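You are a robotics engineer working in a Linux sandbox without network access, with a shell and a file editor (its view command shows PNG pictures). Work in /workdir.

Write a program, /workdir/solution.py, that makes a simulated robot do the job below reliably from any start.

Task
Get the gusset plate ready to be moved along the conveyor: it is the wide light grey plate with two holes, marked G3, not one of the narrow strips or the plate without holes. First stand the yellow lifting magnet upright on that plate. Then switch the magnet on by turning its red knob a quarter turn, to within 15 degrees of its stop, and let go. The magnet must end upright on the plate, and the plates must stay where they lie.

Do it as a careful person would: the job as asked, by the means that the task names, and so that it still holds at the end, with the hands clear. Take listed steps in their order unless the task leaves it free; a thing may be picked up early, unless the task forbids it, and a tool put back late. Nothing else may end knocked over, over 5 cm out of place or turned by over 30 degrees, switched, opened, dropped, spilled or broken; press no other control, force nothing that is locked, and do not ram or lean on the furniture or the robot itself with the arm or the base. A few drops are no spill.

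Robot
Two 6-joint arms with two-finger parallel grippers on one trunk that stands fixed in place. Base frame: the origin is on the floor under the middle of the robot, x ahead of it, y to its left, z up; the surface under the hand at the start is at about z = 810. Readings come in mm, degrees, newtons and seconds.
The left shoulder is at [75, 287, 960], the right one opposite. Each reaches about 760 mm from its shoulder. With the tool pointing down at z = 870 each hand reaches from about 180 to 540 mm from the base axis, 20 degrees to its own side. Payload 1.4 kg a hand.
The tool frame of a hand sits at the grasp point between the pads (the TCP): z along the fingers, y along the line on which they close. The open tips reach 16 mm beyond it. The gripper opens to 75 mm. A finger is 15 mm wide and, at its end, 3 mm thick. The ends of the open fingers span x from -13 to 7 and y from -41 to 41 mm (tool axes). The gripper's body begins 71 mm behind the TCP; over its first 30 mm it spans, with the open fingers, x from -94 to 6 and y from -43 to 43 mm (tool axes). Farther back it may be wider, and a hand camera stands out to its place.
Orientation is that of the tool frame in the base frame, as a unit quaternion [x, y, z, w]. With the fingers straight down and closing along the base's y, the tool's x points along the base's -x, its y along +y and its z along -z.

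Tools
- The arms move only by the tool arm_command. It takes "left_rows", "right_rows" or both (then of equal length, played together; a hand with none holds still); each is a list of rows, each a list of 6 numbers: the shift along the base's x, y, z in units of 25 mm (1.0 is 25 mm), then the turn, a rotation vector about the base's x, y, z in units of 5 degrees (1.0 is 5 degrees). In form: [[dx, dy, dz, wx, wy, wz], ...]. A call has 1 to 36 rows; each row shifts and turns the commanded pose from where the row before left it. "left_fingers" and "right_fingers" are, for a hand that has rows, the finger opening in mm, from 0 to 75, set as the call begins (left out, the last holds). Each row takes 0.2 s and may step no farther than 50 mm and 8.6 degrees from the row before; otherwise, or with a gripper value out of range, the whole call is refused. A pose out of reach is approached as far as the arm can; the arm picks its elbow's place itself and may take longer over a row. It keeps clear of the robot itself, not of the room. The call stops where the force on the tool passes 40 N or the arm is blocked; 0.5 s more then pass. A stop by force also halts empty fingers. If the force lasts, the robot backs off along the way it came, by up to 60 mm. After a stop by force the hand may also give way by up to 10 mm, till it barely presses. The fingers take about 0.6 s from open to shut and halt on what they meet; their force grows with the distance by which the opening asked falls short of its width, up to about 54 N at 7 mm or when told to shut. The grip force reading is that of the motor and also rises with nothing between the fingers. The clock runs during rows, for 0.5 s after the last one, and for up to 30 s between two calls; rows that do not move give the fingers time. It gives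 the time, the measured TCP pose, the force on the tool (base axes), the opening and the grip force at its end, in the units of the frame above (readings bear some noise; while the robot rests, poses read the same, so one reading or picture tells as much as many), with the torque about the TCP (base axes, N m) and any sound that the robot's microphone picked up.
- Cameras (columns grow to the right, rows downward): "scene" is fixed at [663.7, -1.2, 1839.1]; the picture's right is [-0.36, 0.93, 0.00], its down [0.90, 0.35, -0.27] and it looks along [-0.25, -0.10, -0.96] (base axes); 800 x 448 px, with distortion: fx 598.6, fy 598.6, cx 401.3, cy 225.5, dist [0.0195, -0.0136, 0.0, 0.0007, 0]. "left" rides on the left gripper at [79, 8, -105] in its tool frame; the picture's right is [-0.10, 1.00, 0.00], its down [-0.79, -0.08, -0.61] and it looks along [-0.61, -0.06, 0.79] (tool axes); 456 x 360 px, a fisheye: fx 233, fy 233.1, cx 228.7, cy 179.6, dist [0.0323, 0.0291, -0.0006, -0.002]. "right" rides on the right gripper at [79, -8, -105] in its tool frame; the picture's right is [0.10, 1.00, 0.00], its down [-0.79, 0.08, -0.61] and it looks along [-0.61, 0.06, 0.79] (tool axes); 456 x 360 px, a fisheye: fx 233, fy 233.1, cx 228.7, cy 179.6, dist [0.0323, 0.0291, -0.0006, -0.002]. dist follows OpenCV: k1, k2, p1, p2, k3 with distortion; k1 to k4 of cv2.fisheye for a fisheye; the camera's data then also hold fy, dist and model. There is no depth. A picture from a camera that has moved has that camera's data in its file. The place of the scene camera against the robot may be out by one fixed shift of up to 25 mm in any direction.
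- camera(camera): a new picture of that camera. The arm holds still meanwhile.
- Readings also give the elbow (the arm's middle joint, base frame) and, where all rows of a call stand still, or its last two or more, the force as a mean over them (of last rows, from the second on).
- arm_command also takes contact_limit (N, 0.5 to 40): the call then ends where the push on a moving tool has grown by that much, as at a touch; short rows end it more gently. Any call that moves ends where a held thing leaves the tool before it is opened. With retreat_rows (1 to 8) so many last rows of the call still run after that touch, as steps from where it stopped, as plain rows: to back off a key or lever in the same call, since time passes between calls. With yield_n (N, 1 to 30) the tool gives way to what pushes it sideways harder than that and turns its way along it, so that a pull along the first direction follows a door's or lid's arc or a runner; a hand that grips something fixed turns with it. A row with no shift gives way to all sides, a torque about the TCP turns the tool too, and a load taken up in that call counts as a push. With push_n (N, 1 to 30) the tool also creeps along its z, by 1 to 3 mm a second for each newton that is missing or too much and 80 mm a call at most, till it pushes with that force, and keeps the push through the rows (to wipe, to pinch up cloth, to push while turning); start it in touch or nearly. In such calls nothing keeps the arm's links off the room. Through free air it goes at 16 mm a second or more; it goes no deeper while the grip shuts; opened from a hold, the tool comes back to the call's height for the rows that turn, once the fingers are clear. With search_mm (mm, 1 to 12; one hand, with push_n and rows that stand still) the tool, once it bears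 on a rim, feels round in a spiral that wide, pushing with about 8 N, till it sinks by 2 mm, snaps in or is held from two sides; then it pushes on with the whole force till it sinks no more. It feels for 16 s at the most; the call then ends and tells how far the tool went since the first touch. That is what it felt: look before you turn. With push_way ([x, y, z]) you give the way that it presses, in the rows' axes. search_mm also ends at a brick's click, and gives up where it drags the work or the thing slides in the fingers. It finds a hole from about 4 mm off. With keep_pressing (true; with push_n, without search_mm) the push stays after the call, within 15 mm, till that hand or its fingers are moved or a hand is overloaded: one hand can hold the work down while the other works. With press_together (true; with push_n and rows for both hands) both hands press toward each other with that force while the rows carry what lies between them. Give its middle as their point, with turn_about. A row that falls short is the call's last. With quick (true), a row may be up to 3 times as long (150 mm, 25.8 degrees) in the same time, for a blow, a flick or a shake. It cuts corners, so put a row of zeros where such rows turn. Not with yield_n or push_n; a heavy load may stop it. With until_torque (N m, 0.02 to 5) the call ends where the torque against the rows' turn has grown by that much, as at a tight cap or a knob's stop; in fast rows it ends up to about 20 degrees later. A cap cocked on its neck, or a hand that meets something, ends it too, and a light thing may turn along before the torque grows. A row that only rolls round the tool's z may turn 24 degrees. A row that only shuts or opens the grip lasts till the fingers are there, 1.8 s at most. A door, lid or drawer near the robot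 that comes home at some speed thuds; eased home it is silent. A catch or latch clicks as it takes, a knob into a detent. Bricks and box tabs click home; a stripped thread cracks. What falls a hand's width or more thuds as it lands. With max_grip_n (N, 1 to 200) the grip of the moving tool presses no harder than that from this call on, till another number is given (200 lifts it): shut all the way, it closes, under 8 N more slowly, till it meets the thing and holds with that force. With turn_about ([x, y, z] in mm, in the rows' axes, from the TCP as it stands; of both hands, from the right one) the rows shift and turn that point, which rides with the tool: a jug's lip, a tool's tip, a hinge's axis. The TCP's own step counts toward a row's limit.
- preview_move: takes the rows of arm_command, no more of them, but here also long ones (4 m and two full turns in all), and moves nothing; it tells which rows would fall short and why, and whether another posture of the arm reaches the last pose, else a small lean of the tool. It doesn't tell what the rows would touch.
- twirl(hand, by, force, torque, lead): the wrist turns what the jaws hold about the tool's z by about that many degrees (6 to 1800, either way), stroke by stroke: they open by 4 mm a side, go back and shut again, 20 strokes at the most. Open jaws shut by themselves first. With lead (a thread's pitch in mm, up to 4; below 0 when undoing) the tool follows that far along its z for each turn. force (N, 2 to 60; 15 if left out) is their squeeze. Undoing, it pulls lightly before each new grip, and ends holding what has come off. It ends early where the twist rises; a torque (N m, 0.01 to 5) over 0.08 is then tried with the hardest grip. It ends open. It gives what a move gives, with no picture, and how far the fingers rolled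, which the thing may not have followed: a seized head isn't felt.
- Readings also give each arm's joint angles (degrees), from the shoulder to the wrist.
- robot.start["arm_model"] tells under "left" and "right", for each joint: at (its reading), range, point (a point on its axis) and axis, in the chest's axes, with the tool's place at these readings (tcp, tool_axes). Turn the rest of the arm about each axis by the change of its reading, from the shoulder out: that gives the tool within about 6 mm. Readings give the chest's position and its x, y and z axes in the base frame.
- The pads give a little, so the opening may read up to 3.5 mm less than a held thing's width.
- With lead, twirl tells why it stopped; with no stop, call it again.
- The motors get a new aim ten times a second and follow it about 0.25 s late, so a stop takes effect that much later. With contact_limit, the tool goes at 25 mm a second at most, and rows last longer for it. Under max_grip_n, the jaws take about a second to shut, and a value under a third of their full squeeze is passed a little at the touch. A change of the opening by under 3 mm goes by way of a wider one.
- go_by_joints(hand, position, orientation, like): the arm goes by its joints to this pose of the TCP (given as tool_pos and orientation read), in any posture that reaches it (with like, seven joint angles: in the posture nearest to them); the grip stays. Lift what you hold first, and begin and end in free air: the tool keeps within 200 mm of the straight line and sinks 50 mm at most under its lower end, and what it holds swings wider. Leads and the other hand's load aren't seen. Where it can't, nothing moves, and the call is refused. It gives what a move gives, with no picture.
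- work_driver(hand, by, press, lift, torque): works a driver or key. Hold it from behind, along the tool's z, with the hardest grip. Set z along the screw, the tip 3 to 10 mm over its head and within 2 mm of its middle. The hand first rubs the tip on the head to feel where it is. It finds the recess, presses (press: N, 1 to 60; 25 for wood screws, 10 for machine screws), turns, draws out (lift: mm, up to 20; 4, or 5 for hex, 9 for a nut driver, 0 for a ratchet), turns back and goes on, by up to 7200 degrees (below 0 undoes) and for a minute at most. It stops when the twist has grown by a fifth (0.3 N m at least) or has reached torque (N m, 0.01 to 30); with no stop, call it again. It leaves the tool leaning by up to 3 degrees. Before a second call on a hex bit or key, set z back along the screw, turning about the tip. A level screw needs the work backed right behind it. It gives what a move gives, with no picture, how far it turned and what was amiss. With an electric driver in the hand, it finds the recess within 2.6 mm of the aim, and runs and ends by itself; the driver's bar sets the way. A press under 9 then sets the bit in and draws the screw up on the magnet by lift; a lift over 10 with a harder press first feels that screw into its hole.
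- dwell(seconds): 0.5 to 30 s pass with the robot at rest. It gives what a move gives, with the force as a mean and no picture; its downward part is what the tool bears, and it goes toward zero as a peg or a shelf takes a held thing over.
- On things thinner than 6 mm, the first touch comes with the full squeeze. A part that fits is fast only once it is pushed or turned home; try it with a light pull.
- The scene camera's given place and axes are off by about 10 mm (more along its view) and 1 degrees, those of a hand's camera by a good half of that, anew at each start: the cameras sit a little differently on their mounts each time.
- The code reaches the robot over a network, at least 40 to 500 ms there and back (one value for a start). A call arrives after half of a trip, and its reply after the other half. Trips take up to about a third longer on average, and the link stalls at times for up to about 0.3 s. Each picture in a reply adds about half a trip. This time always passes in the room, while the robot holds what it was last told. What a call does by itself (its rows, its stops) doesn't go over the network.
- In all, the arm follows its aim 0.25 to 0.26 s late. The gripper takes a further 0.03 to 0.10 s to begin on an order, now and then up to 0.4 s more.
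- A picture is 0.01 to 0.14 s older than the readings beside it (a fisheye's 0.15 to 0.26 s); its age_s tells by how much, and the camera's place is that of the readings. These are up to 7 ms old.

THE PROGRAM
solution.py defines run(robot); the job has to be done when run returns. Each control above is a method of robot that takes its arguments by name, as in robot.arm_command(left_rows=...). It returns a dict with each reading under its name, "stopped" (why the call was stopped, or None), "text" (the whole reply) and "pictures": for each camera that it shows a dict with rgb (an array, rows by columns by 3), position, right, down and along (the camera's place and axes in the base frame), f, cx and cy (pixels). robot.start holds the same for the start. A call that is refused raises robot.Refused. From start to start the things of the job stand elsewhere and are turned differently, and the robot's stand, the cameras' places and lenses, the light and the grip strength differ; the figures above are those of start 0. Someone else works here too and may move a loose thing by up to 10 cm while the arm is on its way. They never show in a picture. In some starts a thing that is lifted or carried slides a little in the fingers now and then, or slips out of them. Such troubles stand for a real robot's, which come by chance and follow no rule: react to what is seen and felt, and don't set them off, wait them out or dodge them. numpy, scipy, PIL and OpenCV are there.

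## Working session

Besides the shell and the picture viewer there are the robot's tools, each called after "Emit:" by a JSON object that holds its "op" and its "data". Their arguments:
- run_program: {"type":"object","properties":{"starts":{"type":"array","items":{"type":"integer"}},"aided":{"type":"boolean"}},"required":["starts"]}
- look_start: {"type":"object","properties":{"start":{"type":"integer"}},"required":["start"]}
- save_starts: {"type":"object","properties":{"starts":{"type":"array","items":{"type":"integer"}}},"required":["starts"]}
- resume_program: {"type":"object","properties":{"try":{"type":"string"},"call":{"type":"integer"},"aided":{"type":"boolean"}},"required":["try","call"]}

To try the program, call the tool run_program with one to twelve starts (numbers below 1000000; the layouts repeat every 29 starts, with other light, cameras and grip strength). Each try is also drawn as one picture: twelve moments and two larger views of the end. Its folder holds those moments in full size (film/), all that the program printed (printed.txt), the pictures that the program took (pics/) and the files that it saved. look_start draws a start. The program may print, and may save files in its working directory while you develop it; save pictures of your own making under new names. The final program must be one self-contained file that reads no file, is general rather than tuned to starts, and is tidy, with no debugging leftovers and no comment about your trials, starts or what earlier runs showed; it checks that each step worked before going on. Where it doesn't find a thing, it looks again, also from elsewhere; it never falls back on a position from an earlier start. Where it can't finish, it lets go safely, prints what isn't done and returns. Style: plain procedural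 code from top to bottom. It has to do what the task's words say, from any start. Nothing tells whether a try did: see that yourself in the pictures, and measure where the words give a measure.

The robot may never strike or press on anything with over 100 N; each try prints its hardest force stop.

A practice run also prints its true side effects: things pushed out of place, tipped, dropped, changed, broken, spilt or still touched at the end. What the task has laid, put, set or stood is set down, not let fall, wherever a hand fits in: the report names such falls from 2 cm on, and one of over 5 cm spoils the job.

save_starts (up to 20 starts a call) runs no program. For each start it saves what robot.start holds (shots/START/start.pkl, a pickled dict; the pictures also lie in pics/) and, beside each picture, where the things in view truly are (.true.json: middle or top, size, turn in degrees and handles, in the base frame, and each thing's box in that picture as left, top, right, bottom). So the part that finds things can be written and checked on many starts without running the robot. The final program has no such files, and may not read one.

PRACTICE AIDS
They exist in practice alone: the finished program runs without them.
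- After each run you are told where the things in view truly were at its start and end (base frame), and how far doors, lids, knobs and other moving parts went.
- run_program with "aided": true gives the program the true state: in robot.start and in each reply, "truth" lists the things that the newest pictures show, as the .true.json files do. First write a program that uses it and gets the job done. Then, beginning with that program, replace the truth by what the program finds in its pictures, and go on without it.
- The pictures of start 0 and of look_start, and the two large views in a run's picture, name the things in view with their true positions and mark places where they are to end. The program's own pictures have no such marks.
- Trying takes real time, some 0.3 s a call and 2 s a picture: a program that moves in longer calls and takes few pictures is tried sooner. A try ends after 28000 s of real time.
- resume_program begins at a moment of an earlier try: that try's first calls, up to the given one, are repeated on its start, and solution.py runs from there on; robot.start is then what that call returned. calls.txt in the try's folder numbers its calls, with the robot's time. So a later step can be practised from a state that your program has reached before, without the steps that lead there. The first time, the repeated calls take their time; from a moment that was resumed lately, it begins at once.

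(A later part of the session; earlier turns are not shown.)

View /workdir/dev/m0.png

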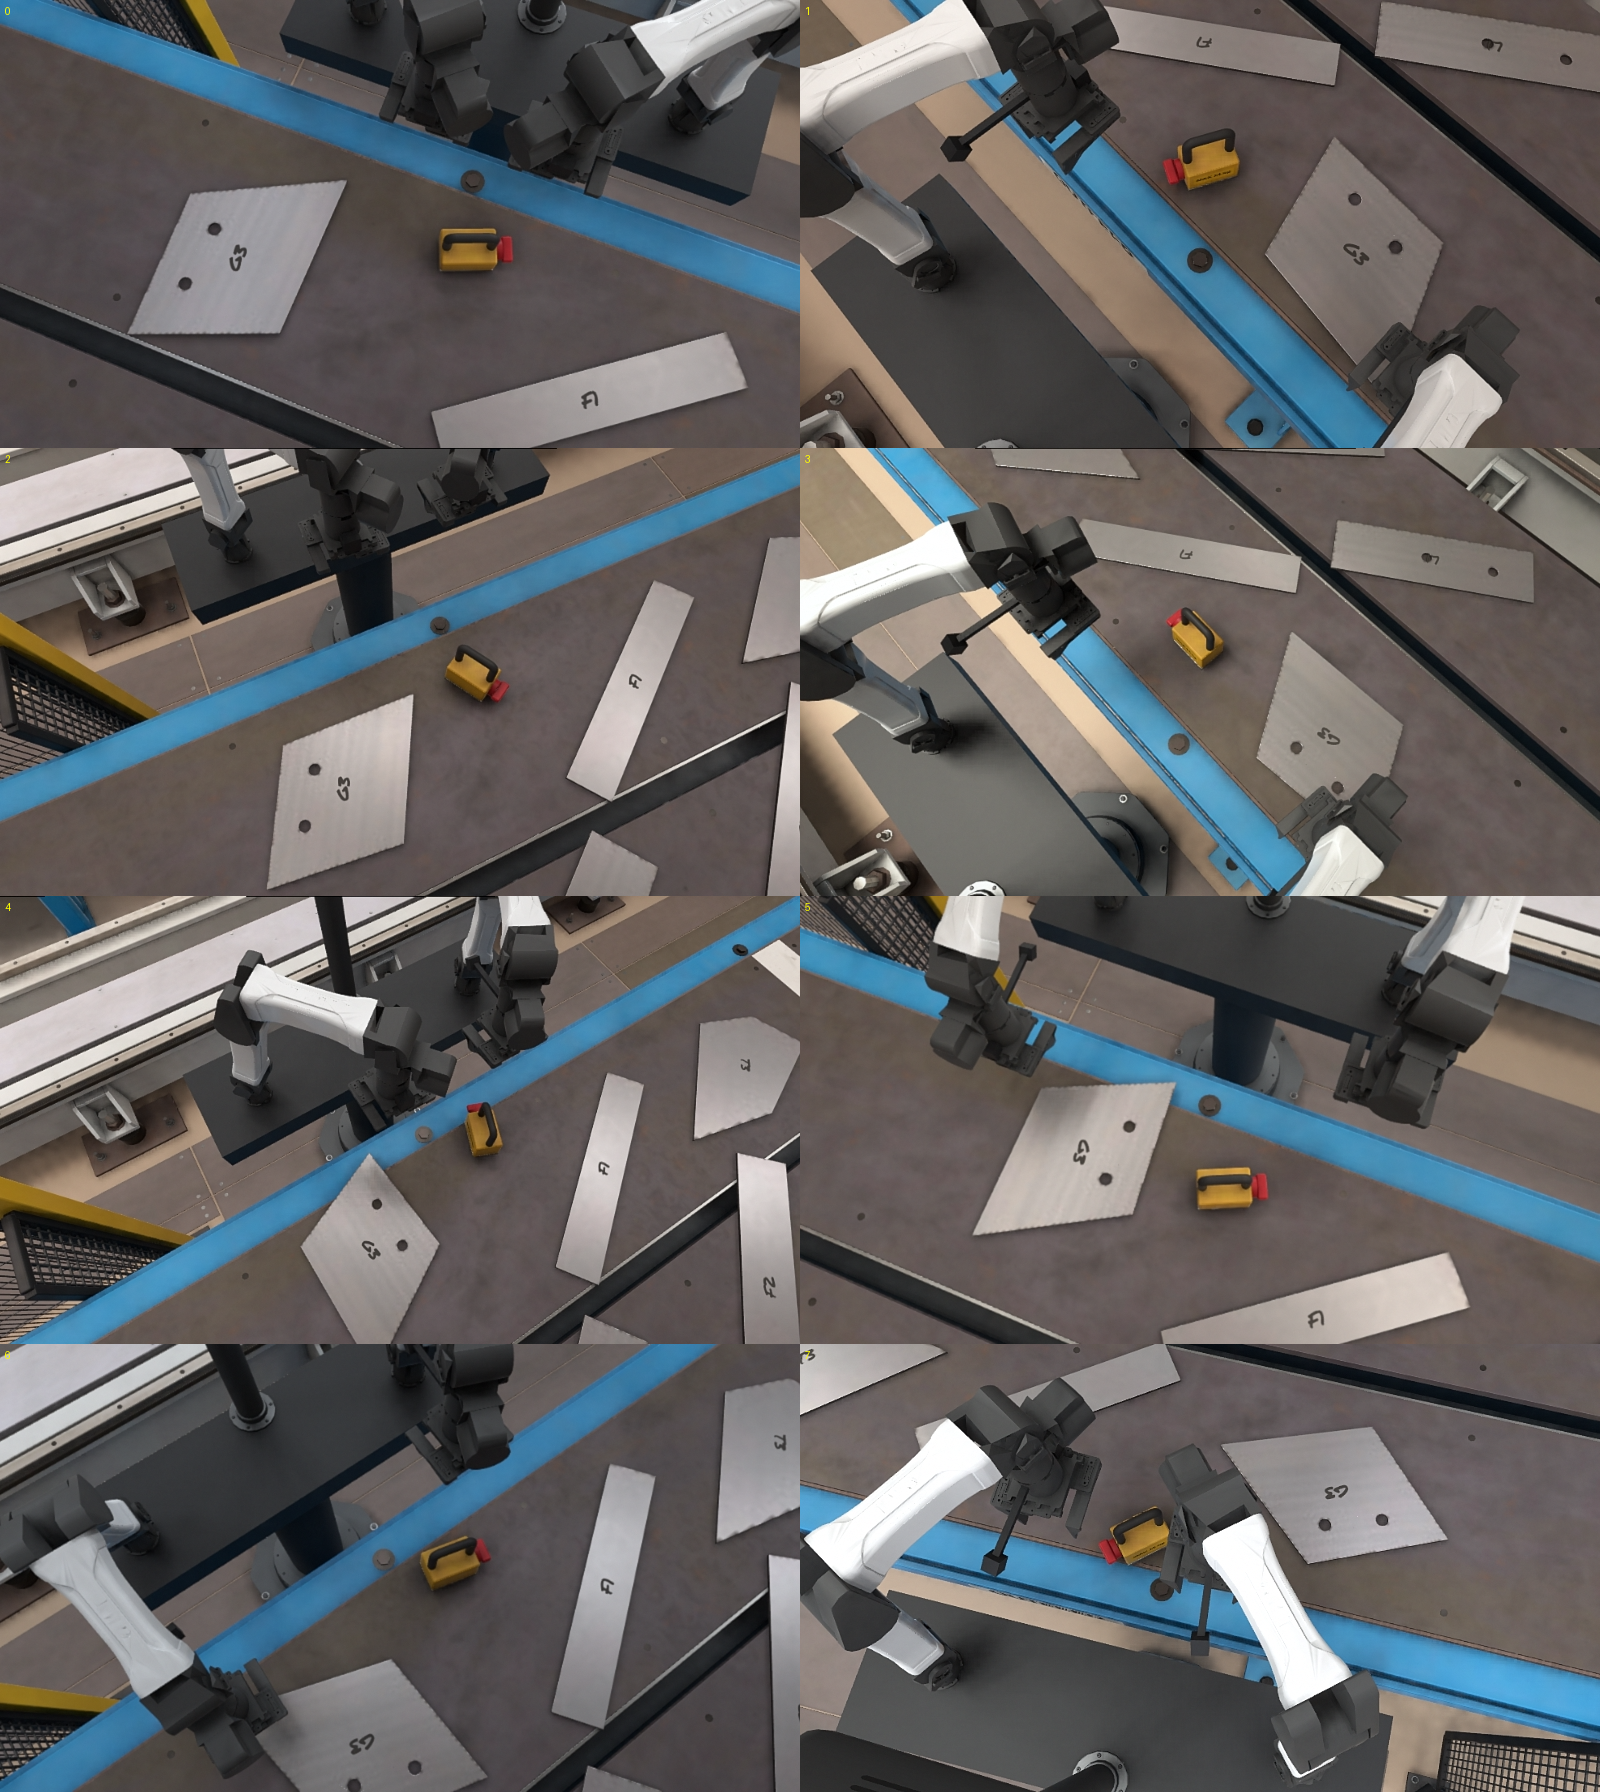

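View /workdir/dev/m1.png

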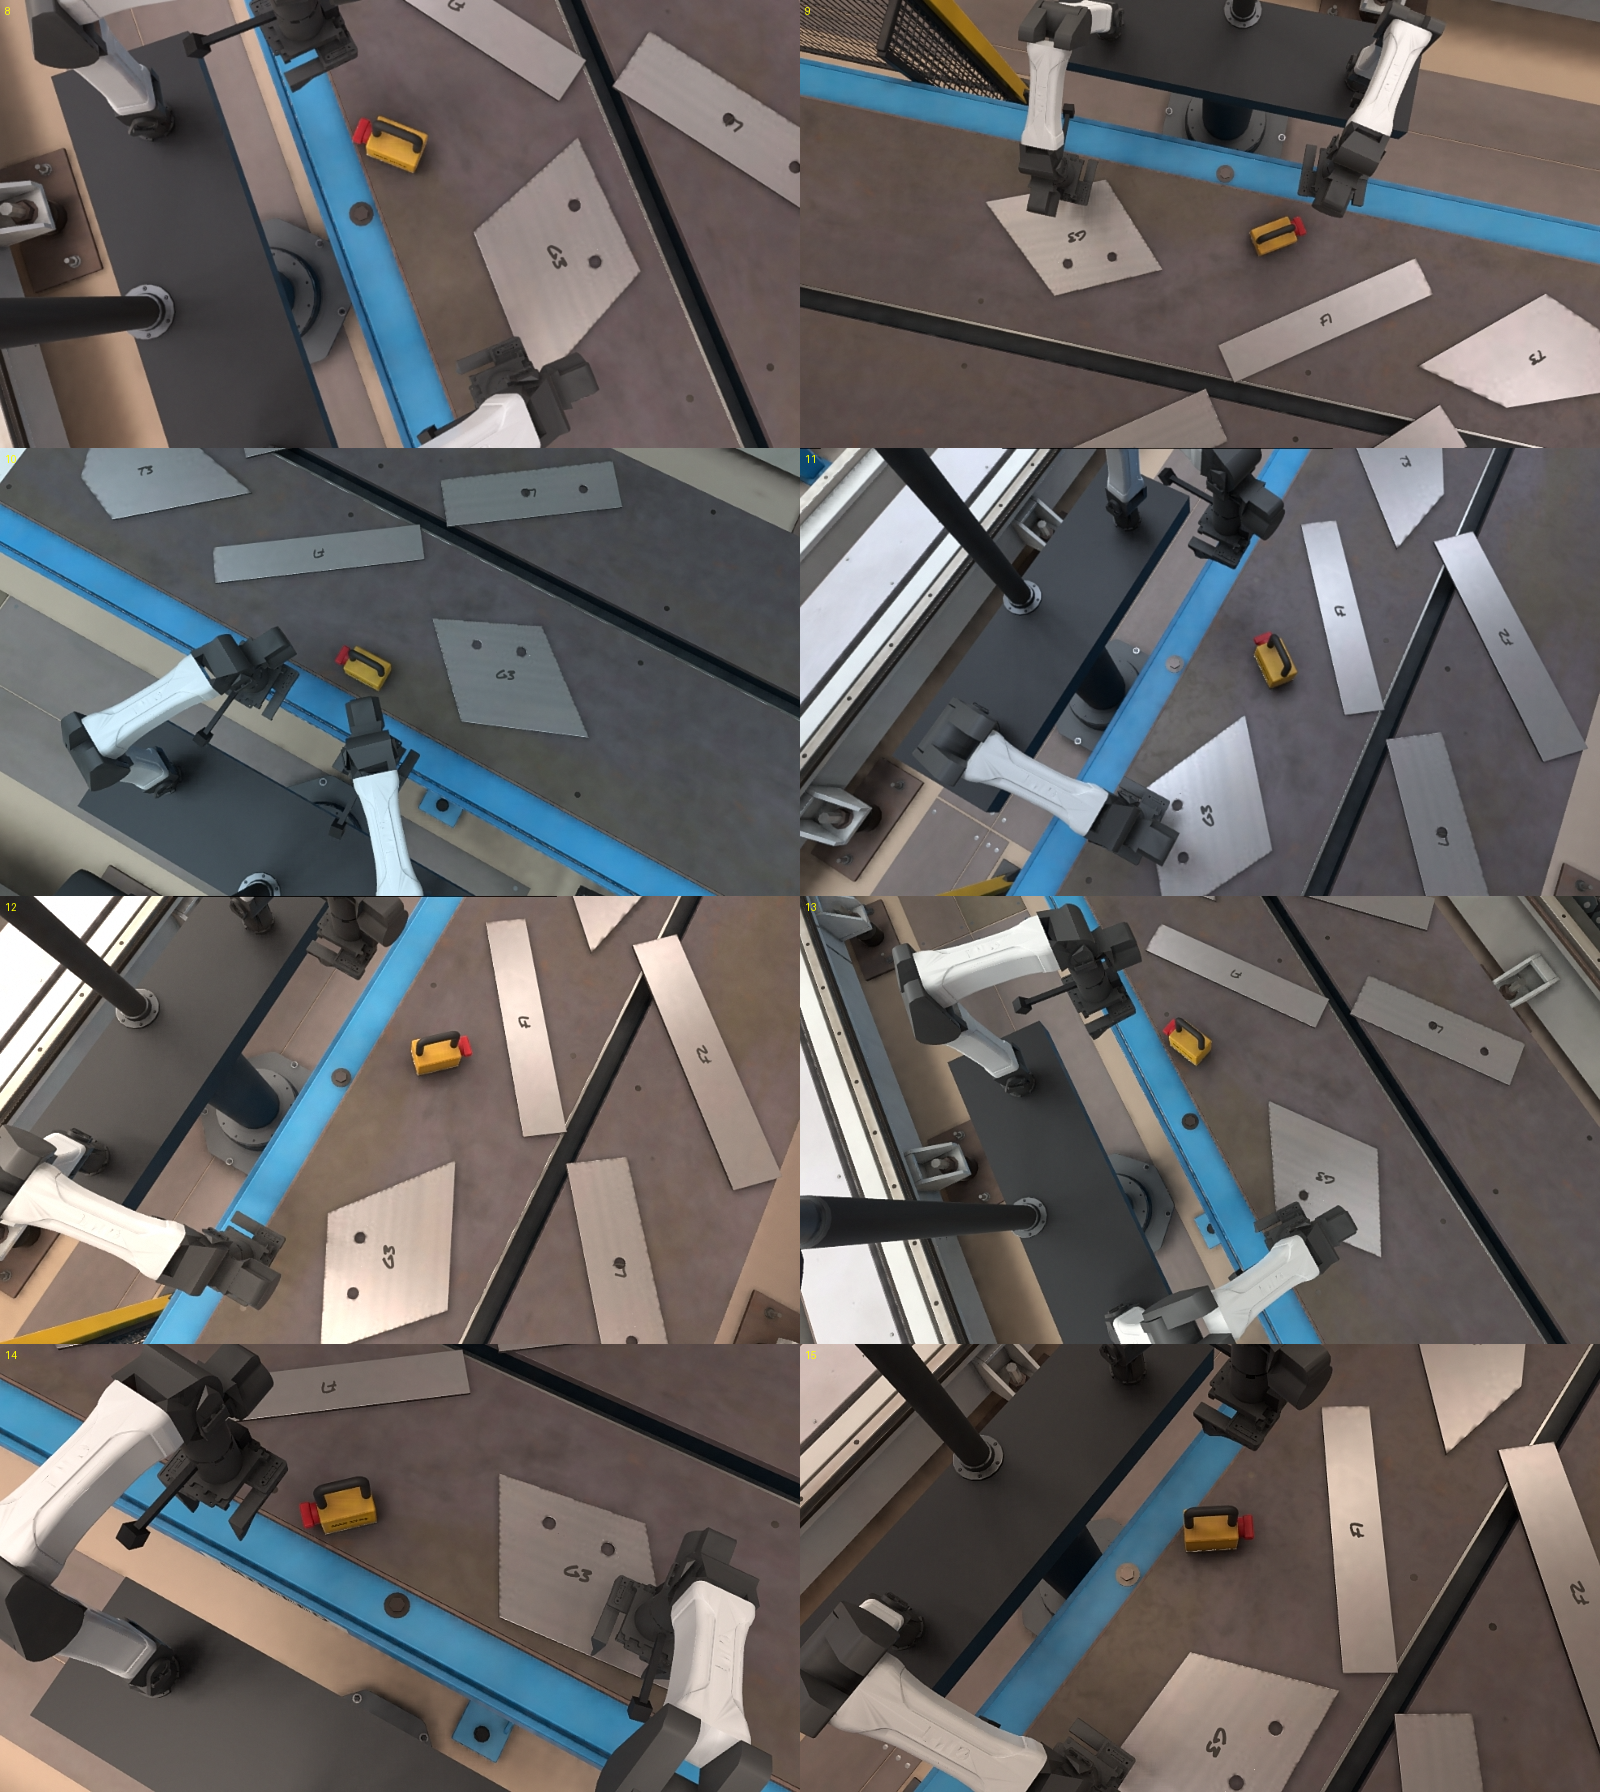

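View /workdir/dev/m2.png

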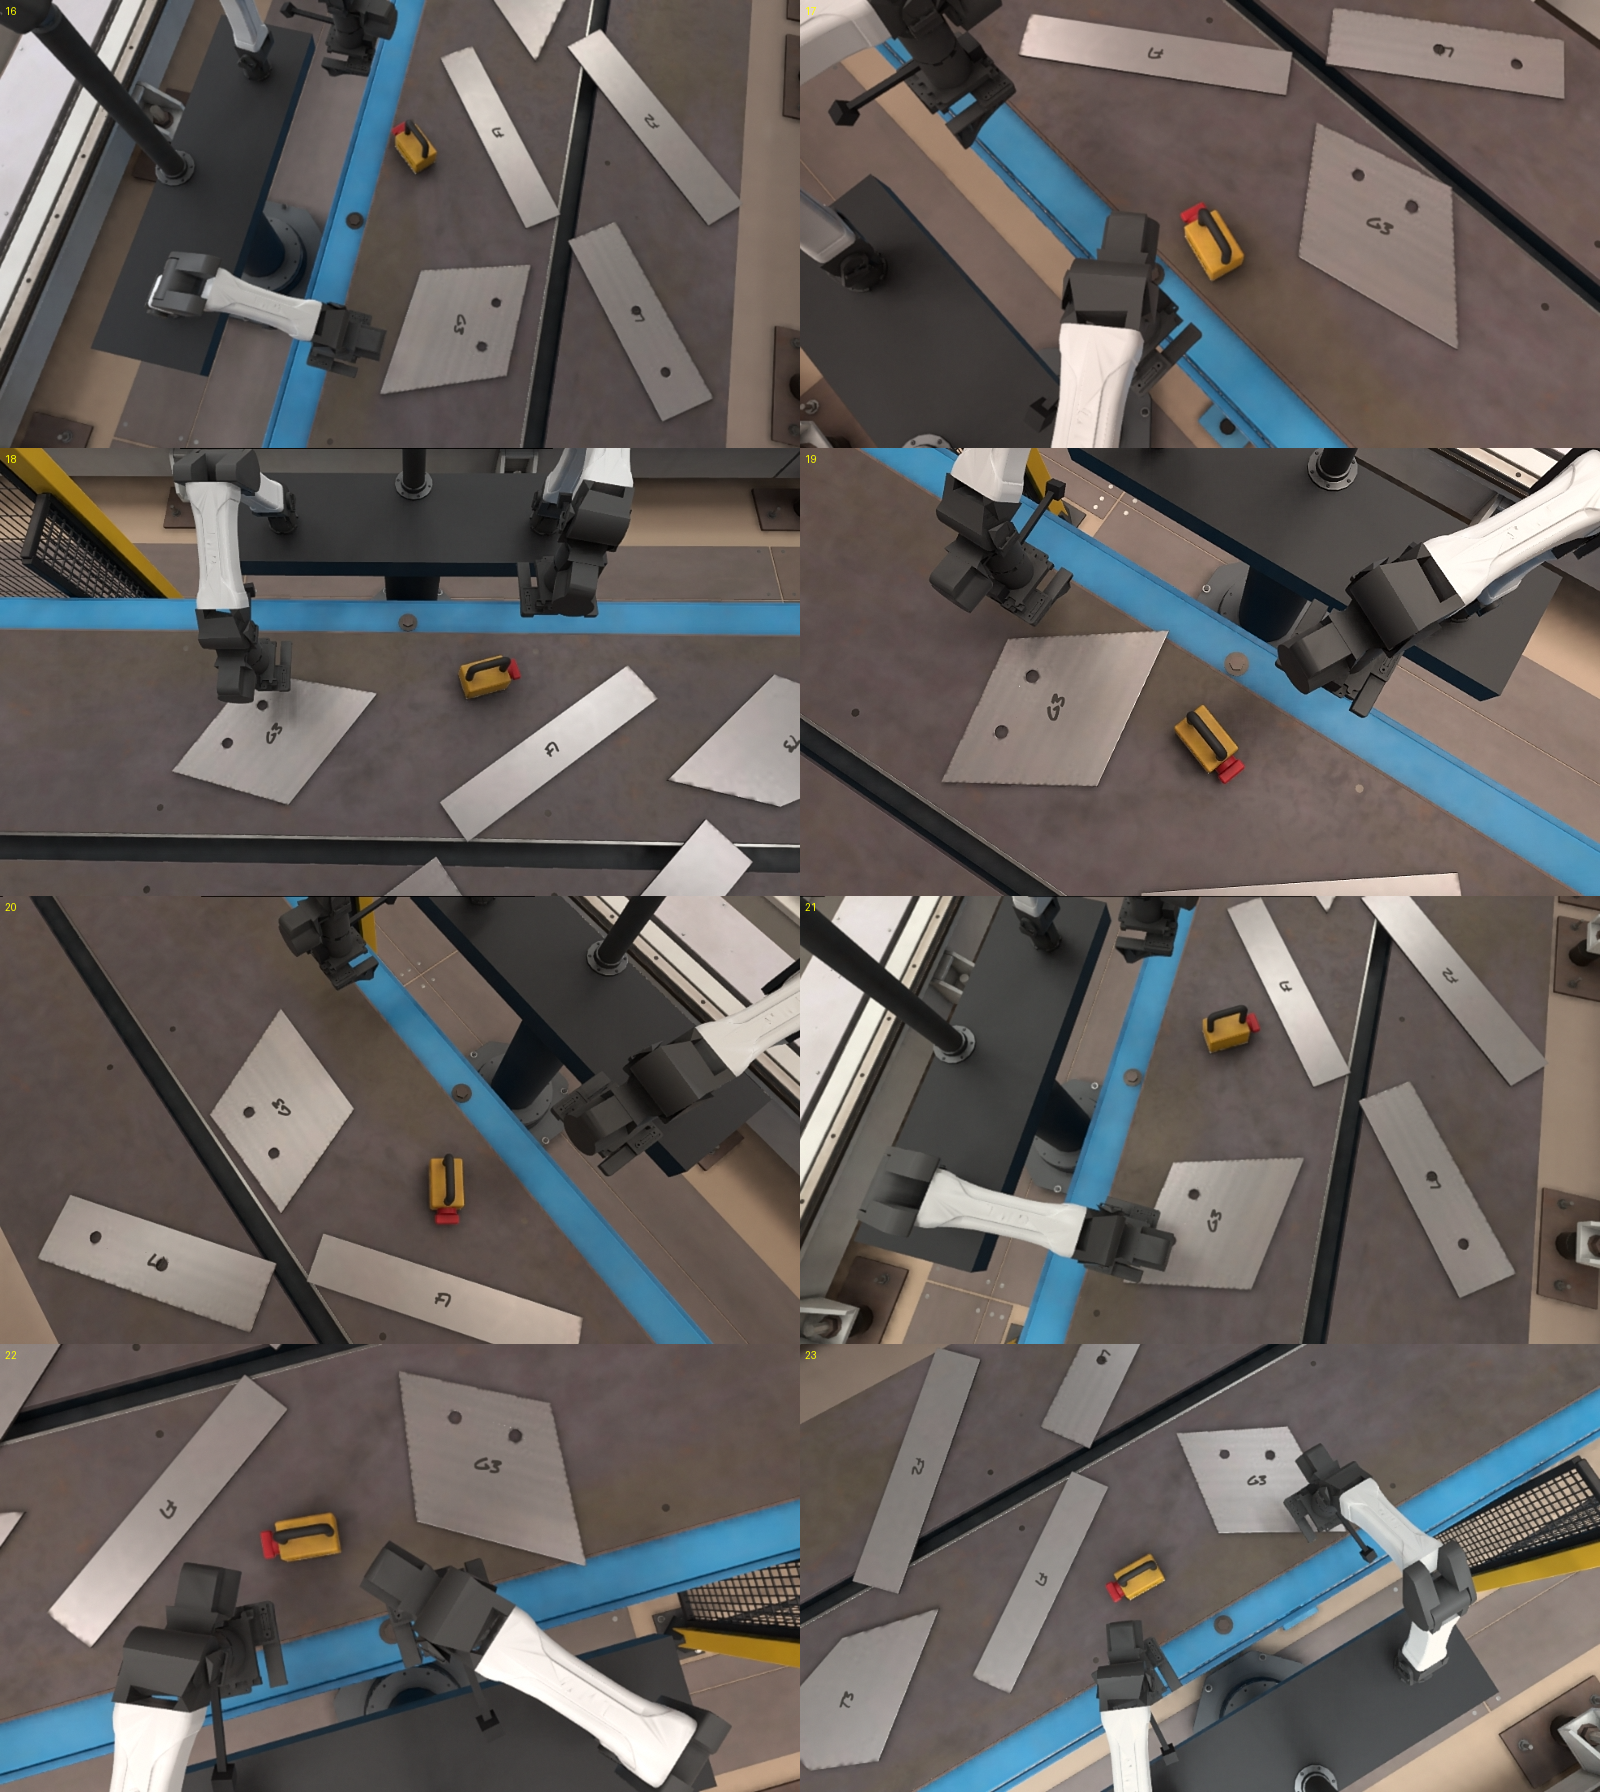

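```bash
cd /workdir; cat > dev/crop.py <<'E'
import json,numpy as np
from PIL import Image
W=Image.new('RGB',(1500,900))
L=[(s,'scene') for s in (1,5,8,14,15,17,19,20,22,12)]+[(s,'left') for s in (0,4,7,8,14)]
for i,(s,c) in enumerate(L):
    t=[t for t in json.load(open(f'shots/{s}/pics/000_{c}.true.json'))['things'] if t['name']=='lifting magnet']
    if not t: continue
    b=t[0]['box'];x=(b[0]+b[2])//2;y=(b[1]+b[3])//2
    W.paste(Image.open(f'shots/{s}/pics/000_{c}.png').crop((x-50,y-50,x+50,y+50)).resize((300,300),Image.LANCZOS),((i%5)*300,(i//5)*300))
W.save('dev/c.png')
E
python3 dev/crop.py; python3 -c "
import pickle
for s in range(0,29):
    d=pickle.load(open(f'/workdir/shots/{s}/start.pkl','rb')); print(s,d['left_tool_pos'],d['right_tool_pos'],d['left_orientation'],d['pictures']['left']['f'],d['pictures']['scene']['f'],d['pictures']['left']['rgb'].shape)
"
```

```text
0 [256.8, 90.1, 1027.7] [255.5, -96.8, 1026.9] [0.002, 1.0, -0.004, -0.001] 233.0 598.6 (360, 456, 3)
1 [298.3, 254.3, 1026.5] [398.1, -301.1, 885.1] [0.001, 1.0, -0.002, -0.008] 233.0 598.6 (360, 456, 3)
2 [251.0, 106.4, 1027.6] [246.9, -114.4, 1027.6] [0.002, 1.0, -0.003, 0.0] 233.0 487.2 (360, 456, 3)
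3 [315.9, 236.0, 1027.0] [397.9, -299.2, 884.5] [0.0, 1.0, 0.005, -0.004] 233.0 483.9 (360, 456, 3)
4 [290.9, 163.1, 1026.9] [268.0, -72.1, 1026.3] [0.002, 1.0, 0.006, -0.003] 233.0 431.8 (360, 456, 3)
5 [315.6, 281.7, 1027.1] [397.4, -299.2, 884.3] [0.0, 1.0, 0.003, 0.0] 233.0 519.9 (360, 456, 3)
6 [278.1, 187.4, 1026.8] [396.0, -300.2, 884.2] [-0.001, 1.0, 0.001, 0.004] 233.0 541.9 (360, 456, 3)
7 [298.2, 151.2, 1027.3] [254.6, -95.9, 1027.4] [0.003, 1.0, 0.003, 0.002] 233.0 598.6 (360, 456, 3)
8 [302.4, 251.9, 1027.2] [399.1, -300.9, 884.7] [0.002, 1.0, -0.003, 0.0] 233.0 598.6 (360, 456, 3)
9 [308.5, 244.7, 1027.4] [398.0, -297.6, 884.7] [0.0, 1.0, -0.004, 0.0] 233.0 598.6 (360, 456, 3)
10 [283.7, 177.8, 1027.0] [257.7, -92.5, 1027.3] [0.0, 1.0, 0.004, 0.0] 233.0 598.6 (360, 456, 3)
11 [310.4, 243.2, 1027.0] [397.6, -300.6, 884.9] [-0.001, 1.0, -0.003, 0.0] 233.0 458.5 (360, 456, 3)
12 [306.6, 247.5, 1027.3] [396.8, -300.5, 884.9] [-0.001, 1.0, -0.004, 0.0] 233.0 482.7 (360, 456, 3)
13 [274.8, 284.1, 1026.8] [397.5, -302.6, 884.1] [0.0, 1.0, 0.002, 0.0] 233.0 417.2 (360, 456, 3)
14 [282.0, 277.2, 1026.9] [399.7, -299.4, 884.6] [0.0, 1.0, 0.003, 0.002] 233.0 598.6 (360, 456, 3)
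15 [309.2, 243.8, 1026.6] [399.0, -301.9, 884.9] [0.001, 1.0, 0.005, -0.007] 233.0 536.0 (360, 456, 3)
16 [285.1, 274.7, 1026.7] [397.2, -302.9, 884.5] [-0.001, 1.0, 0.004, 0.0] 233.0 589.0 (360, 456, 3)
17 [306.8, 300.6, 1024.7] [252.9, -105.2, 1027.2] [-0.001, 1.0, -0.003, 0.002] 233.0 598.6 (360, 456, 3)
18 [309.2, 240.6, 1026.8] [398.1, -299.2, 884.4] [0.001, 1.0, -0.002, -0.009] 233.0 490.3 (360, 456, 3)
19 [289.9, 162.1, 1026.4] [393.5, -299.1, 884.0] [0.0, 1.0, 0.001, -0.008] 233.0 550.9 (360, 456, 3)
20 [298.4, 260.2, 1027.4] [397.6, -302.7, 884.2] [0.0, 1.0, 0.003, 0.003] 233.0 469.7 (360, 456, 3)
21 [316.9, 234.7, 1027.3] [397.3, -300.1, 884.4] [0.0, 1.0, 0.003, -0.003] 233.0 448.4 (360, 456, 3)
22 [283.6, 178.1, 1027.5] [260.9, -76.7, 1027.1] [0.001, 1.0, 0.001, 0.003] 233.0 598.6 (360, 456, 3)
23 [280.8, 182.4, 1027.1] [396.2, -299.8, 884.6] [0.001, 1.0, 0.002, 0.003] 233.0 598.6 (360, 456, 3)
24 [306.2, 247.4, 1027.3] [397.6, -303.3, 884.3] [0.001, 1.0, -0.004, -0.001] 233.0 553.6 (360, 456, 3)
25 [227.3, 498.2, 1026.2] [262.1, -77.8, 1025.7] [0.0, 1.0, 0.005, -0.001] 233.0 524.3 (360, 456, 3)
26 [278.6, 282.3, 1027.0] [397.3, -300.0, 887.0] [0.0, 1.0, 0.002, 0.006] 233.0 598.6 (360, 456, 3)
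27 [284.1, 272.7, 1026.7] [397.1, -297.4, 884.6] [-0.001, 1.0, -0.003, -0.001] 233.0 444.8 (360, 456, 3)
28 [314.5, 240.4, 1027.1] [398.2, -299.7, 884.6] [0.0, 1.0, 0.003, 0.002] 233.0 484.3 (360, 456, 3)
```

View /workdir/dev/c.png

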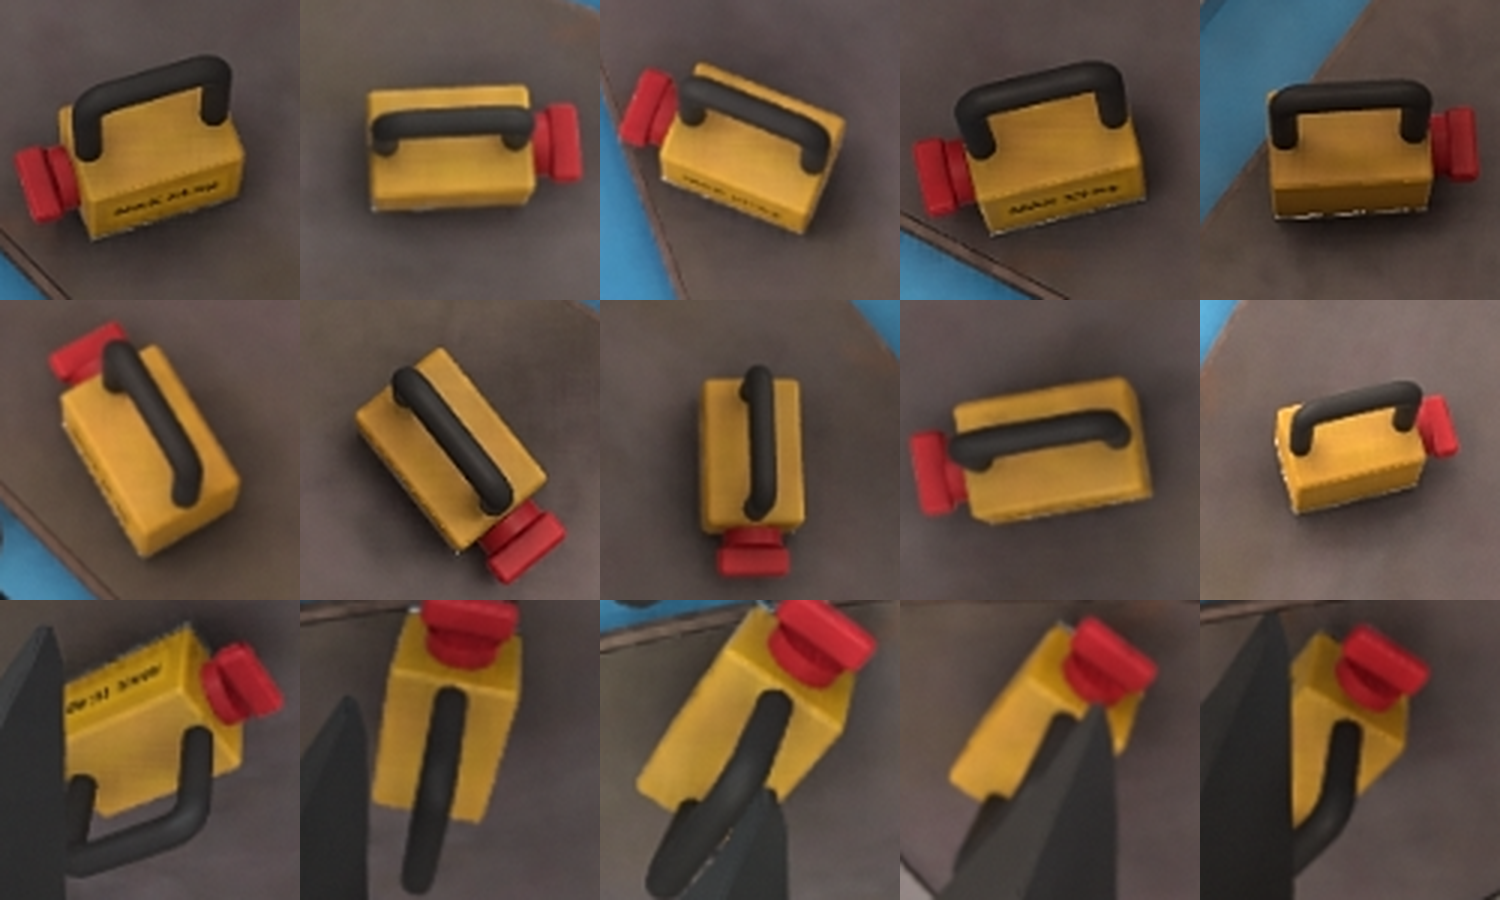

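```bash
cd /workdir; cat > dev/lib.py <<'E'
import numpy as np, cv2, pickle, time
from scipy.spatial.transform import Rotation as Rot
from scipy.optimize import least_squares
UP=np.array([0,0,1.])
JOINTS=[0,1,3,4,5,6]
def turn(axis,deg):
    a=np.asarray(axis,float); a=a/np.linalg.norm(a); t=np.radians(deg)
    K=np.array([[0,-a[2],a[1]],[a[2],0,-a[0]],[-a[1],a[0],0]])
    return np.eye(3)+np.sin(t)*K+(1-np.cos(t))*K@K
def heading(deg): return np.array([np.cos(np.radians(deg)),np.sin(np.radians(deg)),0.])
def azim(v): return np.degrees(np.arctan2(v[1],v[0]))
def wrap(a): return (a+180)%360-180
def forward(arm,q):
    R=np.eye(3);t=np.array([0,0,960.]);pts=[];axes=[]
    for i in JOINTS:
        p=np.array(arm['point'][i]);a=np.array(arm['axis'][i])
        pts.append(R@p+t);axes.append(R@a)
        T=turn(a,q[i]-arm['at'][i])
        t=R@(p-T@p)+t;R=R@T
    return R@np.array(arm['tcp'])+t,R@np.array(arm['tool_axes']).T,np.array(pts),np.array(axes)
def inverse(arm,p,R,q0=None,margin=3):
    lo,hi=np.array(arm['range']).T
    if q0 is None:
        b=np.array(arm['point'][0]); az=azim(p-b)*arm['axis'][0][2]
        q0=[az,30,0,80,30,90,0]
    q=np.array(q0,float)
    for it in range(60):
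        P,Q,pts,ax=forward(arm,q)
        e=np.r_[p-P,200*cv2.Rodrigues(R@Q.T)[0].ravel()]
        if np.linalg.norm(e)<.2: break
        J=np.vstack([np.cross(ax,P-pts).T,200*ax.T])
        d=np.degrees(np.linalg.solve(J.T@J+25*np.eye(6),J.T@e))
        d*=min(1,20/np.abs(d).max())
        q[JOINTS]=np.clip(q[JOINTS]+d,lo[JOINTS]+margin,hi[JOINTS]-margin)
    return q,np.linalg.norm(e)
def tool(az,dip,roll=0):
    "fingers toward azimuth az, dip degrees below level; roll 0: camera under the hand / toward the robot"
    z=heading(az)*np.cos(np.radians(dip))-UP*np.sin(np.radians(dip))
    y=heading(az+90)
    return turn(z,roll)@np.c_[np.cross(y,z),y,z]
def pose(r,h): return np.array(r[h+'_tool_pos']),Rot.from_quat(r[h+'_orientation']).as_matrix()
def project(pic,P):
    d=np.asarray(P,float)-pic['position']
    x,y,z=d@pic['right'],d@pic['down'],d@pic['along'];k=pic['dist']
    if pic['model']=='fisheye':
        r=np.hypot(x,y)+1e-9;t=np.arctan2(r,z)
        s=t*(1+k[0]*t**2+k[1]*t**4+k[2]*t**6+k[3]*t**8)/r;u,v=x*s,y*s
    else:
        x,y=x/z,y/z;r=x*x+y*y;s=1+k[0]*r+k[1]*r*r+k[4]*r**3
        u=x*s+2*k[2]*x*y+k[3]*(r+2*x*x);v=y*s+k[2]*(r+2*y*y)+2*k[3]*x*y
    return np.stack([pic['cx']+pic['f']*u,pic['cy']+pic['fy']*v],-1)
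E
cat > dev/k1.py <<'E'
from lib import *
d=pickle.load(open('../shots/0/start.pkl','rb'));e=pickle.load(open('../shots/1/start.pkl','rb'))
np.set_printoptions(precision=2,suppress=True,linewidth=160)
for h in('left','right'):
    arm=d['arm_model'][h]
    P,R,pts,ax=forward(arm,e[h+'_joint angles']);print(P,pose(e,h)[0],e[h+'_joint angles']);print(R-pose(e,h)[1]);print((pts-P)@R)
arm=d['arm_model']['right']
for z in (860,935):
  for dip in (90,75,60,45,30,20,10,0):
    for roll in (0,90,-90):
        ok=[r for r in range(150,850,10) if inverse(arm,np.array([60+r,-300,z]),tool(0,dip,roll))[1]<1]
        print(z,dip,roll,ok and (ok[0],ok[-1]))
E
cd dev; python3 k1.py
```

```text
[ 298.7   254.44 1026.74] [ 298.3  254.3 1026.5] [9.0, 4.6, 0.0, 89.3, 86.9, 89.7, 8.9]
[[-0. -0.  0.]
 [-0.  0.  0.]
 [-0.  0. -0.]]
[[ 237.18   45.49  110.98]
 [ 218.04   42.24   69.81]
 [ 200.99   38.16 -193.62]
 [ -43.84   -0.42 -240.26]
 [ -82.97   -6.15 -166.26]
 [ -43.97   -0.04 -130.95]]
[ 398.15 -301.41  884.79] [ 398.1 -301.1  885.1] [-0.3, 26.7, 0.0, 93.3, 59.7, 89.8, -0.2]
[[-0.  0. -0.]
 [ 0.  0. -0.]
 [ 0. -0. -0.]]
[[ 337.97    0.93  -36.1 ]
 [ 317.75    1.03  -76.9 ]
 [ 197.84    1.42 -312.08]
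 [ -43.97    0.33 -240.33]
 [ -83.49   -0.1  -166.36]
 [ -43.93    0.09 -131.03]]
860 90 0 (150, 460)
860 90 90 (150, 510)
860 90 -90 (150, 510)
860 75 0 (150, 530)
860 75 90 (150, 580)
860 75 -90 (150, 580)
860 60 0 (150, 600)
860 60 90 (150, 640)
860 60 -90 (150, 640)
860 45 0 (150, 660)
860 45 90 (250, 700)
860 45 -90 (250, 700)
860 30 0 (290, 720)
860 30 90 (320, 740)
860 30 -90 (320, 740)
860 20 0 (330, 740)
860 20 90 (360, 760)
860 20 -90 (360, 760)
860 10 0 (410, 760)
860 10 90 (480, 760)
860 10 -90 (480, 760)
860 0 0 (540, 770)
860 0 90 (150, 760)
860 0 -90 (150, 760)
935 90 0 (150, 420)
935 90 90 (150, 460)
935 90 -90 (150, 460)
935 75 0 (150, 500)
935 75 90 (150, 550)
935 75 -90 (150, 550)
935 60 0 (150, 570)
935 60 90 (150, 620)
935 60 -90 (150, 620)
935 45 0 (150, 640)
935 45 90 (150, 680)
935 45 -90 (150, 680)
935 30 0 (170, 700)
935 30 90 (150, 730)
935 30 -90 (150, 730)
935 20 0 (210, 730)
935 20 90 (150, 750)
935 20 -90 (150, 750)
935 10 0 (330, 760)
935 10 90 (150, 770)
935 10 -90 (150, 770)
935 0 0 (400, 770)
935 0 90 (160, 770)
935 0 -90 (160, 770)
```

```bash
cd /workdir; cat > dev/mv.py <<'E'
LOG=[]
def note(tag,r,h):
    LOG.append((tag,r))
    print(tag,'t',r['clock'],r[h+'_tool_pos'],'q',r[h+'_joint angles'],'F',r[h+'_force'],'M',r[h+'_moment'],'w',r[h+'_grip_width'],r[h+'_grasp_force'],r['stopped'],list(r.get('pictures',{})))
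    return r
def step(robot,h,dp,dR,mm=25,deg=6,**kw):
    w=Rot.from_matrix(dR).as_rotvec(degrees=True)
    n=int(max(1,np.ceil(np.linalg.norm(dp)/mm),np.ceil(np.linalg.norm(w)/deg)))
    rows=[list(map(float,np.r_[np.array(dp)/25,w/5]/n))]*n
    if 'fingers' in kw: kw[h+'_fingers']=kw.pop('fingers')
    return robot.arm_command(**{h+'_rows':rows},**kw)
def err(r,h,p,R):
    P,Q=pose(r,h);print('   err',np.round(P-p,1),np.round(Rot.from_matrix(Q@R.T).as_rotvec(degrees=True),1))
def tr(r,n):
    return next((t for t in r.get('truth',[]) if t['name']==n),None)
E
cat > dev/e1.py <<'E'
def run(robot):
    r=robot.start;h='left'
    print(r['truth'])
    m=tr(r,'lifting magnet');k=tr(r,'magnet knob')
    K=np.array(k['handles'][0]);az=azim(k['axis']);H=np.array(m['handles'][0])
    p0,R0=pose(r,h)
    try:
      for i,(c,R,back) in enumerate([(H,tool(az,70),90),(H,tool(az,50),90),(K,tool(az,50),120),(K,tool(az,50),70),(K,tool(az,50),40),(K,tool(az+40,50),60),(K,turn(k['axis'],-45)@tool(az,50),50),(K,turn(k['axis'],45)@tool(az,50),50),(H,tool(az+45,60),100),(H,tool(az+90,60),90)]):
        p=c-R[:,2]*back
        print(inverse(r.get('arm_model',robot.start['arm_model'])[h],p,R))
        r=note(f'mv{i}',step(robot,h,p-p0,R@R0.T),h);err(r,h,p,R);p0,R0=p,R
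        if i==0: print(r['text']);print(r.keys())
        if h not in r['pictures']: r=note(f'cam{i}',robot.camera(camera=h),h)
      for w in (40,0):
        r=note('f',step(robot,h,np.zeros(3),np.eye(3),fingers=w),h);err(r,h,p,R)
      r=note('cam',robot.camera(camera=h),h);print(r['text'])
    finally:
      pickle.dump(LOG,open('log.pkl','wb'))
E
cat dev/lib.py dev/mv.py dev/e1.py > solution.py
```

```text
(no output)
```

Emit:
{"op": "run_program", "data": {"starts": [0], "aided": true}}

```text
start 0: the program crashed; ended at 3 s after 2 calls; force stops 0; side effects: none; picture: runs/003_start0/film.png
truly, at the start (base frame, mm): lifting magnet middle [420.0, 21.0, 883.0], turned -159.0 degrees; two-hole gusset plate middle [559.0, -341.0, 823.0], turned 179.0 degrees; magnet knob middle [399.0, 76.0, 853.0], turned to -0.0 degrees (shut 0.0, open 90.0); narrow bright flat bar middle [574.0, 286.0, 823.0], turned 126.0 degrees
truly, at the end (base frame, mm): lifting magnet middle [420.0, 21.0, 883.0], turned -159.0 degrees; two-hole gusset plate middle [559.0, -341.0, 823.0], turned 179.0 degrees; magnet knob middle [399.0, 76.0, 853.0], turned to -0.0 degrees (shut 0.0, open 90.0); narrow bright flat bar middle [574.0, 286.0, 823.0], turned 126.0 degrees
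truly, parts that move: magnet knob turns from 0 (shut) to 90 (open) degrees: -0 at the start, -0 to -0 on the way, -0 at the end
moves': 'turns', 'axis': [0.36, -0.93, 0.0], 'pivot': [402.0, 68.0, 853.0], 'now': -0.0, 'shut_open': [0.0, 90.0]}, {'name': 'narrow bright flat bar', 'centre': [574.0, 286.0, 823.0], 'size': [500.0, 90.0, 6.0], 'yaw': 126.0, 'tilt': 0, 'foot_top_z': [820.0, 826.0]}]
(array([ 34.37489453,  30.35990721,   0.        ,  56.36167933,
        76.57445722,  78.84167993, -32.8175448 ]), np.float64(0.0012548447445033997))
mv0 t 3.0 [405.3, 53.5, 1021.0] q [34.3, 29.3, 0.0, 57.7, 76.5, 78.7, -32.7] F [-0.4, -0.1, -0.1] M [0.09, 0.03, 0.07] w 75.2 0.1 None []
   err [-3.6  2.8  1.4] [-0.   0.2  0.2]
clock: 3.0
left_tool_pos: [405.3, 53.5, 1021.0]
left_orientation: [0.555, 0.813, -0.099, 0.142]
left_force: [-0.4, -0.1, -0.1]
left_moment: [0.09, 0.03, 0.07]
left_grip_width: 75.2
left_grasp_force: 0.1
left_joint angles: [34.3, 29.3, 0.0, 57.7, 76.5, 78.7, -32.7]
left_elbow: [183.5, 214.7, 1192.1]
right_tool_pos: [255.6, -96.7, 1026.9]
right_orientation: [-0.002, 1.0, -0.001, 0.002]
right_force: [1.0, 0.4, 0.0]
right_moment: [-0.01, 0.03, 0.0]
right_grip_width: 74.8
right_grasp_force: 0.2
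right_joint angles: [40.4, 10.1, 0.0, 82.8, 87.0, 90.2, 40.2]
right_elbow: [109.2, -256.4, 1219.3]
left joints allow a turn about the tool's z of: [80.0, -160.0]
chest position: [-0.1, 0.2, 960.0]
chest axes: [[1.0, 0.0, 0.0], [0.0, 1.0, 0.0], [0.0, 0.0, 1.0]]
dict_keys(['stopped', 'text', 'clock', 'left_tool_pos', 'left_orientation', 'left_force', 'left_moment', 'left_grip_width', 'left_grasp_force', 'left_joint angles', 'left_elbow', 'right_tool_pos', 'right_orientation', 'right_force', 'right_moment', 'right_grip_width', 'right_grasp_force', 'right_joint angles', 'right_elbow', "left joints allow a turn about the tool's z of", 'chest position', 'chest axes', 'truth', 'pictures'])
Traceback (most recent call last):
  File "solution.py", line 79, in run
    if h not in r['pictures']: r=note(f'cam{i}',robot.camera(camera=h),h)
                                 ~~~~^^^^^^^^^^^^^^^^^^^^^^^^^^^^^^^^^^^^
  File "solution.py", line 55, in note
    print(tag,'t',r['clock'],r[h+'_tool_pos'],'q',r[h+'_joint angles'],'F',r[h+'_force'],'M',r[h+'_moment'],'w',r[h+'_grip_width'],r[h+'_grasp_force'],r['stopped'],list(r.get('pictures',{})))
                  ~^^^^^^^^^
KeyError: 'clock'
```

```bash
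cd /workdir; cat >> dev/mv.py <<'E'
def snap(robot,c,r,tag='cam'):
    s=robot.camera(camera=c);LOG.append((tag,{**r,**s}));return s['pictures'][c]
E
sed -i "s/if h not in r\['pictures'\]: r=note(f'cam{i}',robot.camera(camera=h),h)/snap(robot,h,r)/; s/      r=note('cam',robot.camera(camera=h),h);print(r\['text'\])/      print(robot.camera(camera='scene').keys());snap(robot,'right',r)/; s/fingers=w),h);err(r,h,p,R)/fingers=w),h);err(r,h,p,R);snap(robot,h,r)/" dev/e1.py; sed -i "/print(inverse/d; /if i==0/d; /print(r\['truth/d" dev/e1.py; cat dev/lib.py dev/mv.py dev/e1.py > solution.py
```

```text
(no output)
```

Emit:
{"op": "run_program", "data": {"starts": [0], "aided": true}}

```text
start 0: the program ran to its end; ended at 30 s after 26 calls; force stops 0; side effects: none; picture: runs/004_start0/film.png
truly, at the start (base frame, mm): lifting magnet middle [420.0, 21.0, 883.0], turned -159.0 degrees; two-hole gusset plate middle [559.0, -341.0, 823.0], turned 179.0 degrees; magnet knob middle [399.0, 76.0, 853.0], turned to -0.0 degrees (shut 0.0, open 90.0); narrow bright flat bar middle [574.0, 286.0, 823.0], turned 126.0 degrees
truly, at the end (base frame, mm): lifting magnet middle [420.0, 21.0, 883.0], turned -159.0 degrees; two-hole gusset plate middle [559.0, -341.0, 823.0], turned 179.0 degrees; magnet knob middle [399.0, 76.0, 853.0], turned to -0.0 degrees (shut 0.0, open 90.0); narrow bright flat bar middle [574.0, 286.0, 823.0], turned 126.0 degrees
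truly, parts that move: magnet knob turns from 0 (shut) to 90 (open) degrees: -0 at the start, -0 to -0 on the way, -0 at the end
mv0 t 3.0 [405.3, 53.5, 1021.0] q [34.3, 29.3, 0.0, 57.7, 76.5, 78.7, -32.7] F [-0.4, -0.1, -0.1] M [0.09, 0.03, 0.07] w 75.2 0.1 None []
   err [-3.6  2.8  1.4] [-0.   0.2  0.2]
mv1 t 5.1 [399.9, 76.6, 1000.9] q [26.4, 9.1, 0.0, 94.7, 45.2, 64.4, -35.0] F [5.5, -3.0, 2.3] M [0.09, 0.07, 0.09] w 75.2 0.1 None []
   err [ 0.8  0.7 -3. ] [0.4 0.6 0.1]
mv2 t 7.2 [368.4, 155.7, 944.9] q [15.2, -0.7, 0.0, 117.3, 37.8, 59.0, -46.1] F [4.2, -1.2, 1.4] M [0.07, 0.09, 0.06] w 75.2 0.2 None []
   err [ 0.2  0.8 -0. ] [0.3 0.7 0.1]
mv3 t 8.8 [382.3, 125.2, 913.0] q [19.6, 4.7, 0.0, 120.1, 25.9, 60.5, -41.7] F [-0.2, 0.6, 2.8] M [0.0, 0.08, -0.06] w 75.2 0.1 None []
   err [2.5 0.2 6.4] [-0.5 -0.5 -0.3]
mv4 t 10.3 [389.5, 107.3, 889.4] q [22.1, 9.4, 0.0, 120.8, 19.4, 61.7, -39.3] F [0.8, 0.3, 1.9] M [-0.02, 0.07, -0.07] w 75.2 0.1 None []
   err [2.8 0.3 5.8] [-0.5 -0.5 -0.3]
mv5 t 12.8 [364.2, 100.3, 897.0] q [34.4, -0.3, 0.0, 131.0, 9.3, 93.4, 4.0] F [-1.3, 2.5, -0.4] M [-0.05, -0.11, -0.1] w 75.2 0.0 None []
   err [ 2.  -1.3 -2. ] [ 0.  -0.  -0.4]
mv6 t 15.8 [408.0, 123.1, 883.0] q [9.3, 45.4, 0.0, 76.8, 71.9, 34.3, -49.9] F [-11.4, -1.3, 0.5] M [0.12, -0.06, -0.03] w 75.2 0.1 None []
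   err [-1.7  0.4  2.9] [ 0.3 -0.3  0.2]
mv7 t 20.0 [361.0, 101.6, 881.7] q [44.5, -1.1, 0.0, 154.1, -29.3, 102.9, -47.9] F [-1.0, 0.6, 2.7] M [0.04, 0.12, -0.02] w 75.2 0.0 None []
   err [ 1.9 -1.6  1.6] [-0.7  0.3  0.2]
mv8 t 23.5 [373.1, 42.1, 1021.5] q [41.6, 12.0, 0.0, 84.1, 54.5, 98.8, 14.7] F [-5.9, 3.7, -3.5] M [0.01, -0.08, -0.04] w 75.2 0.0 None []
   err [-1.2 -0.1 -0.1] [ 0.1 -0.6 -0.7]
mv9 t 25.2 [375.3, 34.8, 1019.8] q [43.0, 14.7, 0.0, 80.9, 57.0, 103.5, 24.4] F [-1.7, 2.3, -1.6] M [-0.03, -0.02, -0.05] w 75.2 0.1 None []
   err [-2.7 29.   6.9] [ -0.1  -0.3 -36.5]
f t 26.7 [375.5, 34.7, 1019.9] q [43.0, 14.6, 0.0, 80.9, 57.0, 103.5, 24.4] F [1.4, 0.1, 0.5] M [0.01, 0.04, 0.0] w 40.2 0.0 None []
   err [-2.5 28.9  7. ] [ -0.1  -0.5 -36.4]
f t 28.4 [374.8, 35.3, 1019.6] q [43.0, 14.7, 0.0, 80.9, 57.2, 103.5, 24.4] F [-1.5, 1.2, -1.2] M [-0.03, -0.01, -0.02] w 0.2 41.7 None []
   err [-3.2 29.5  6.7] [ -0.   -0.2 -36.4]
dict_keys(['stopped', 'text', 'taken', 'truth', 'pictures'])
```

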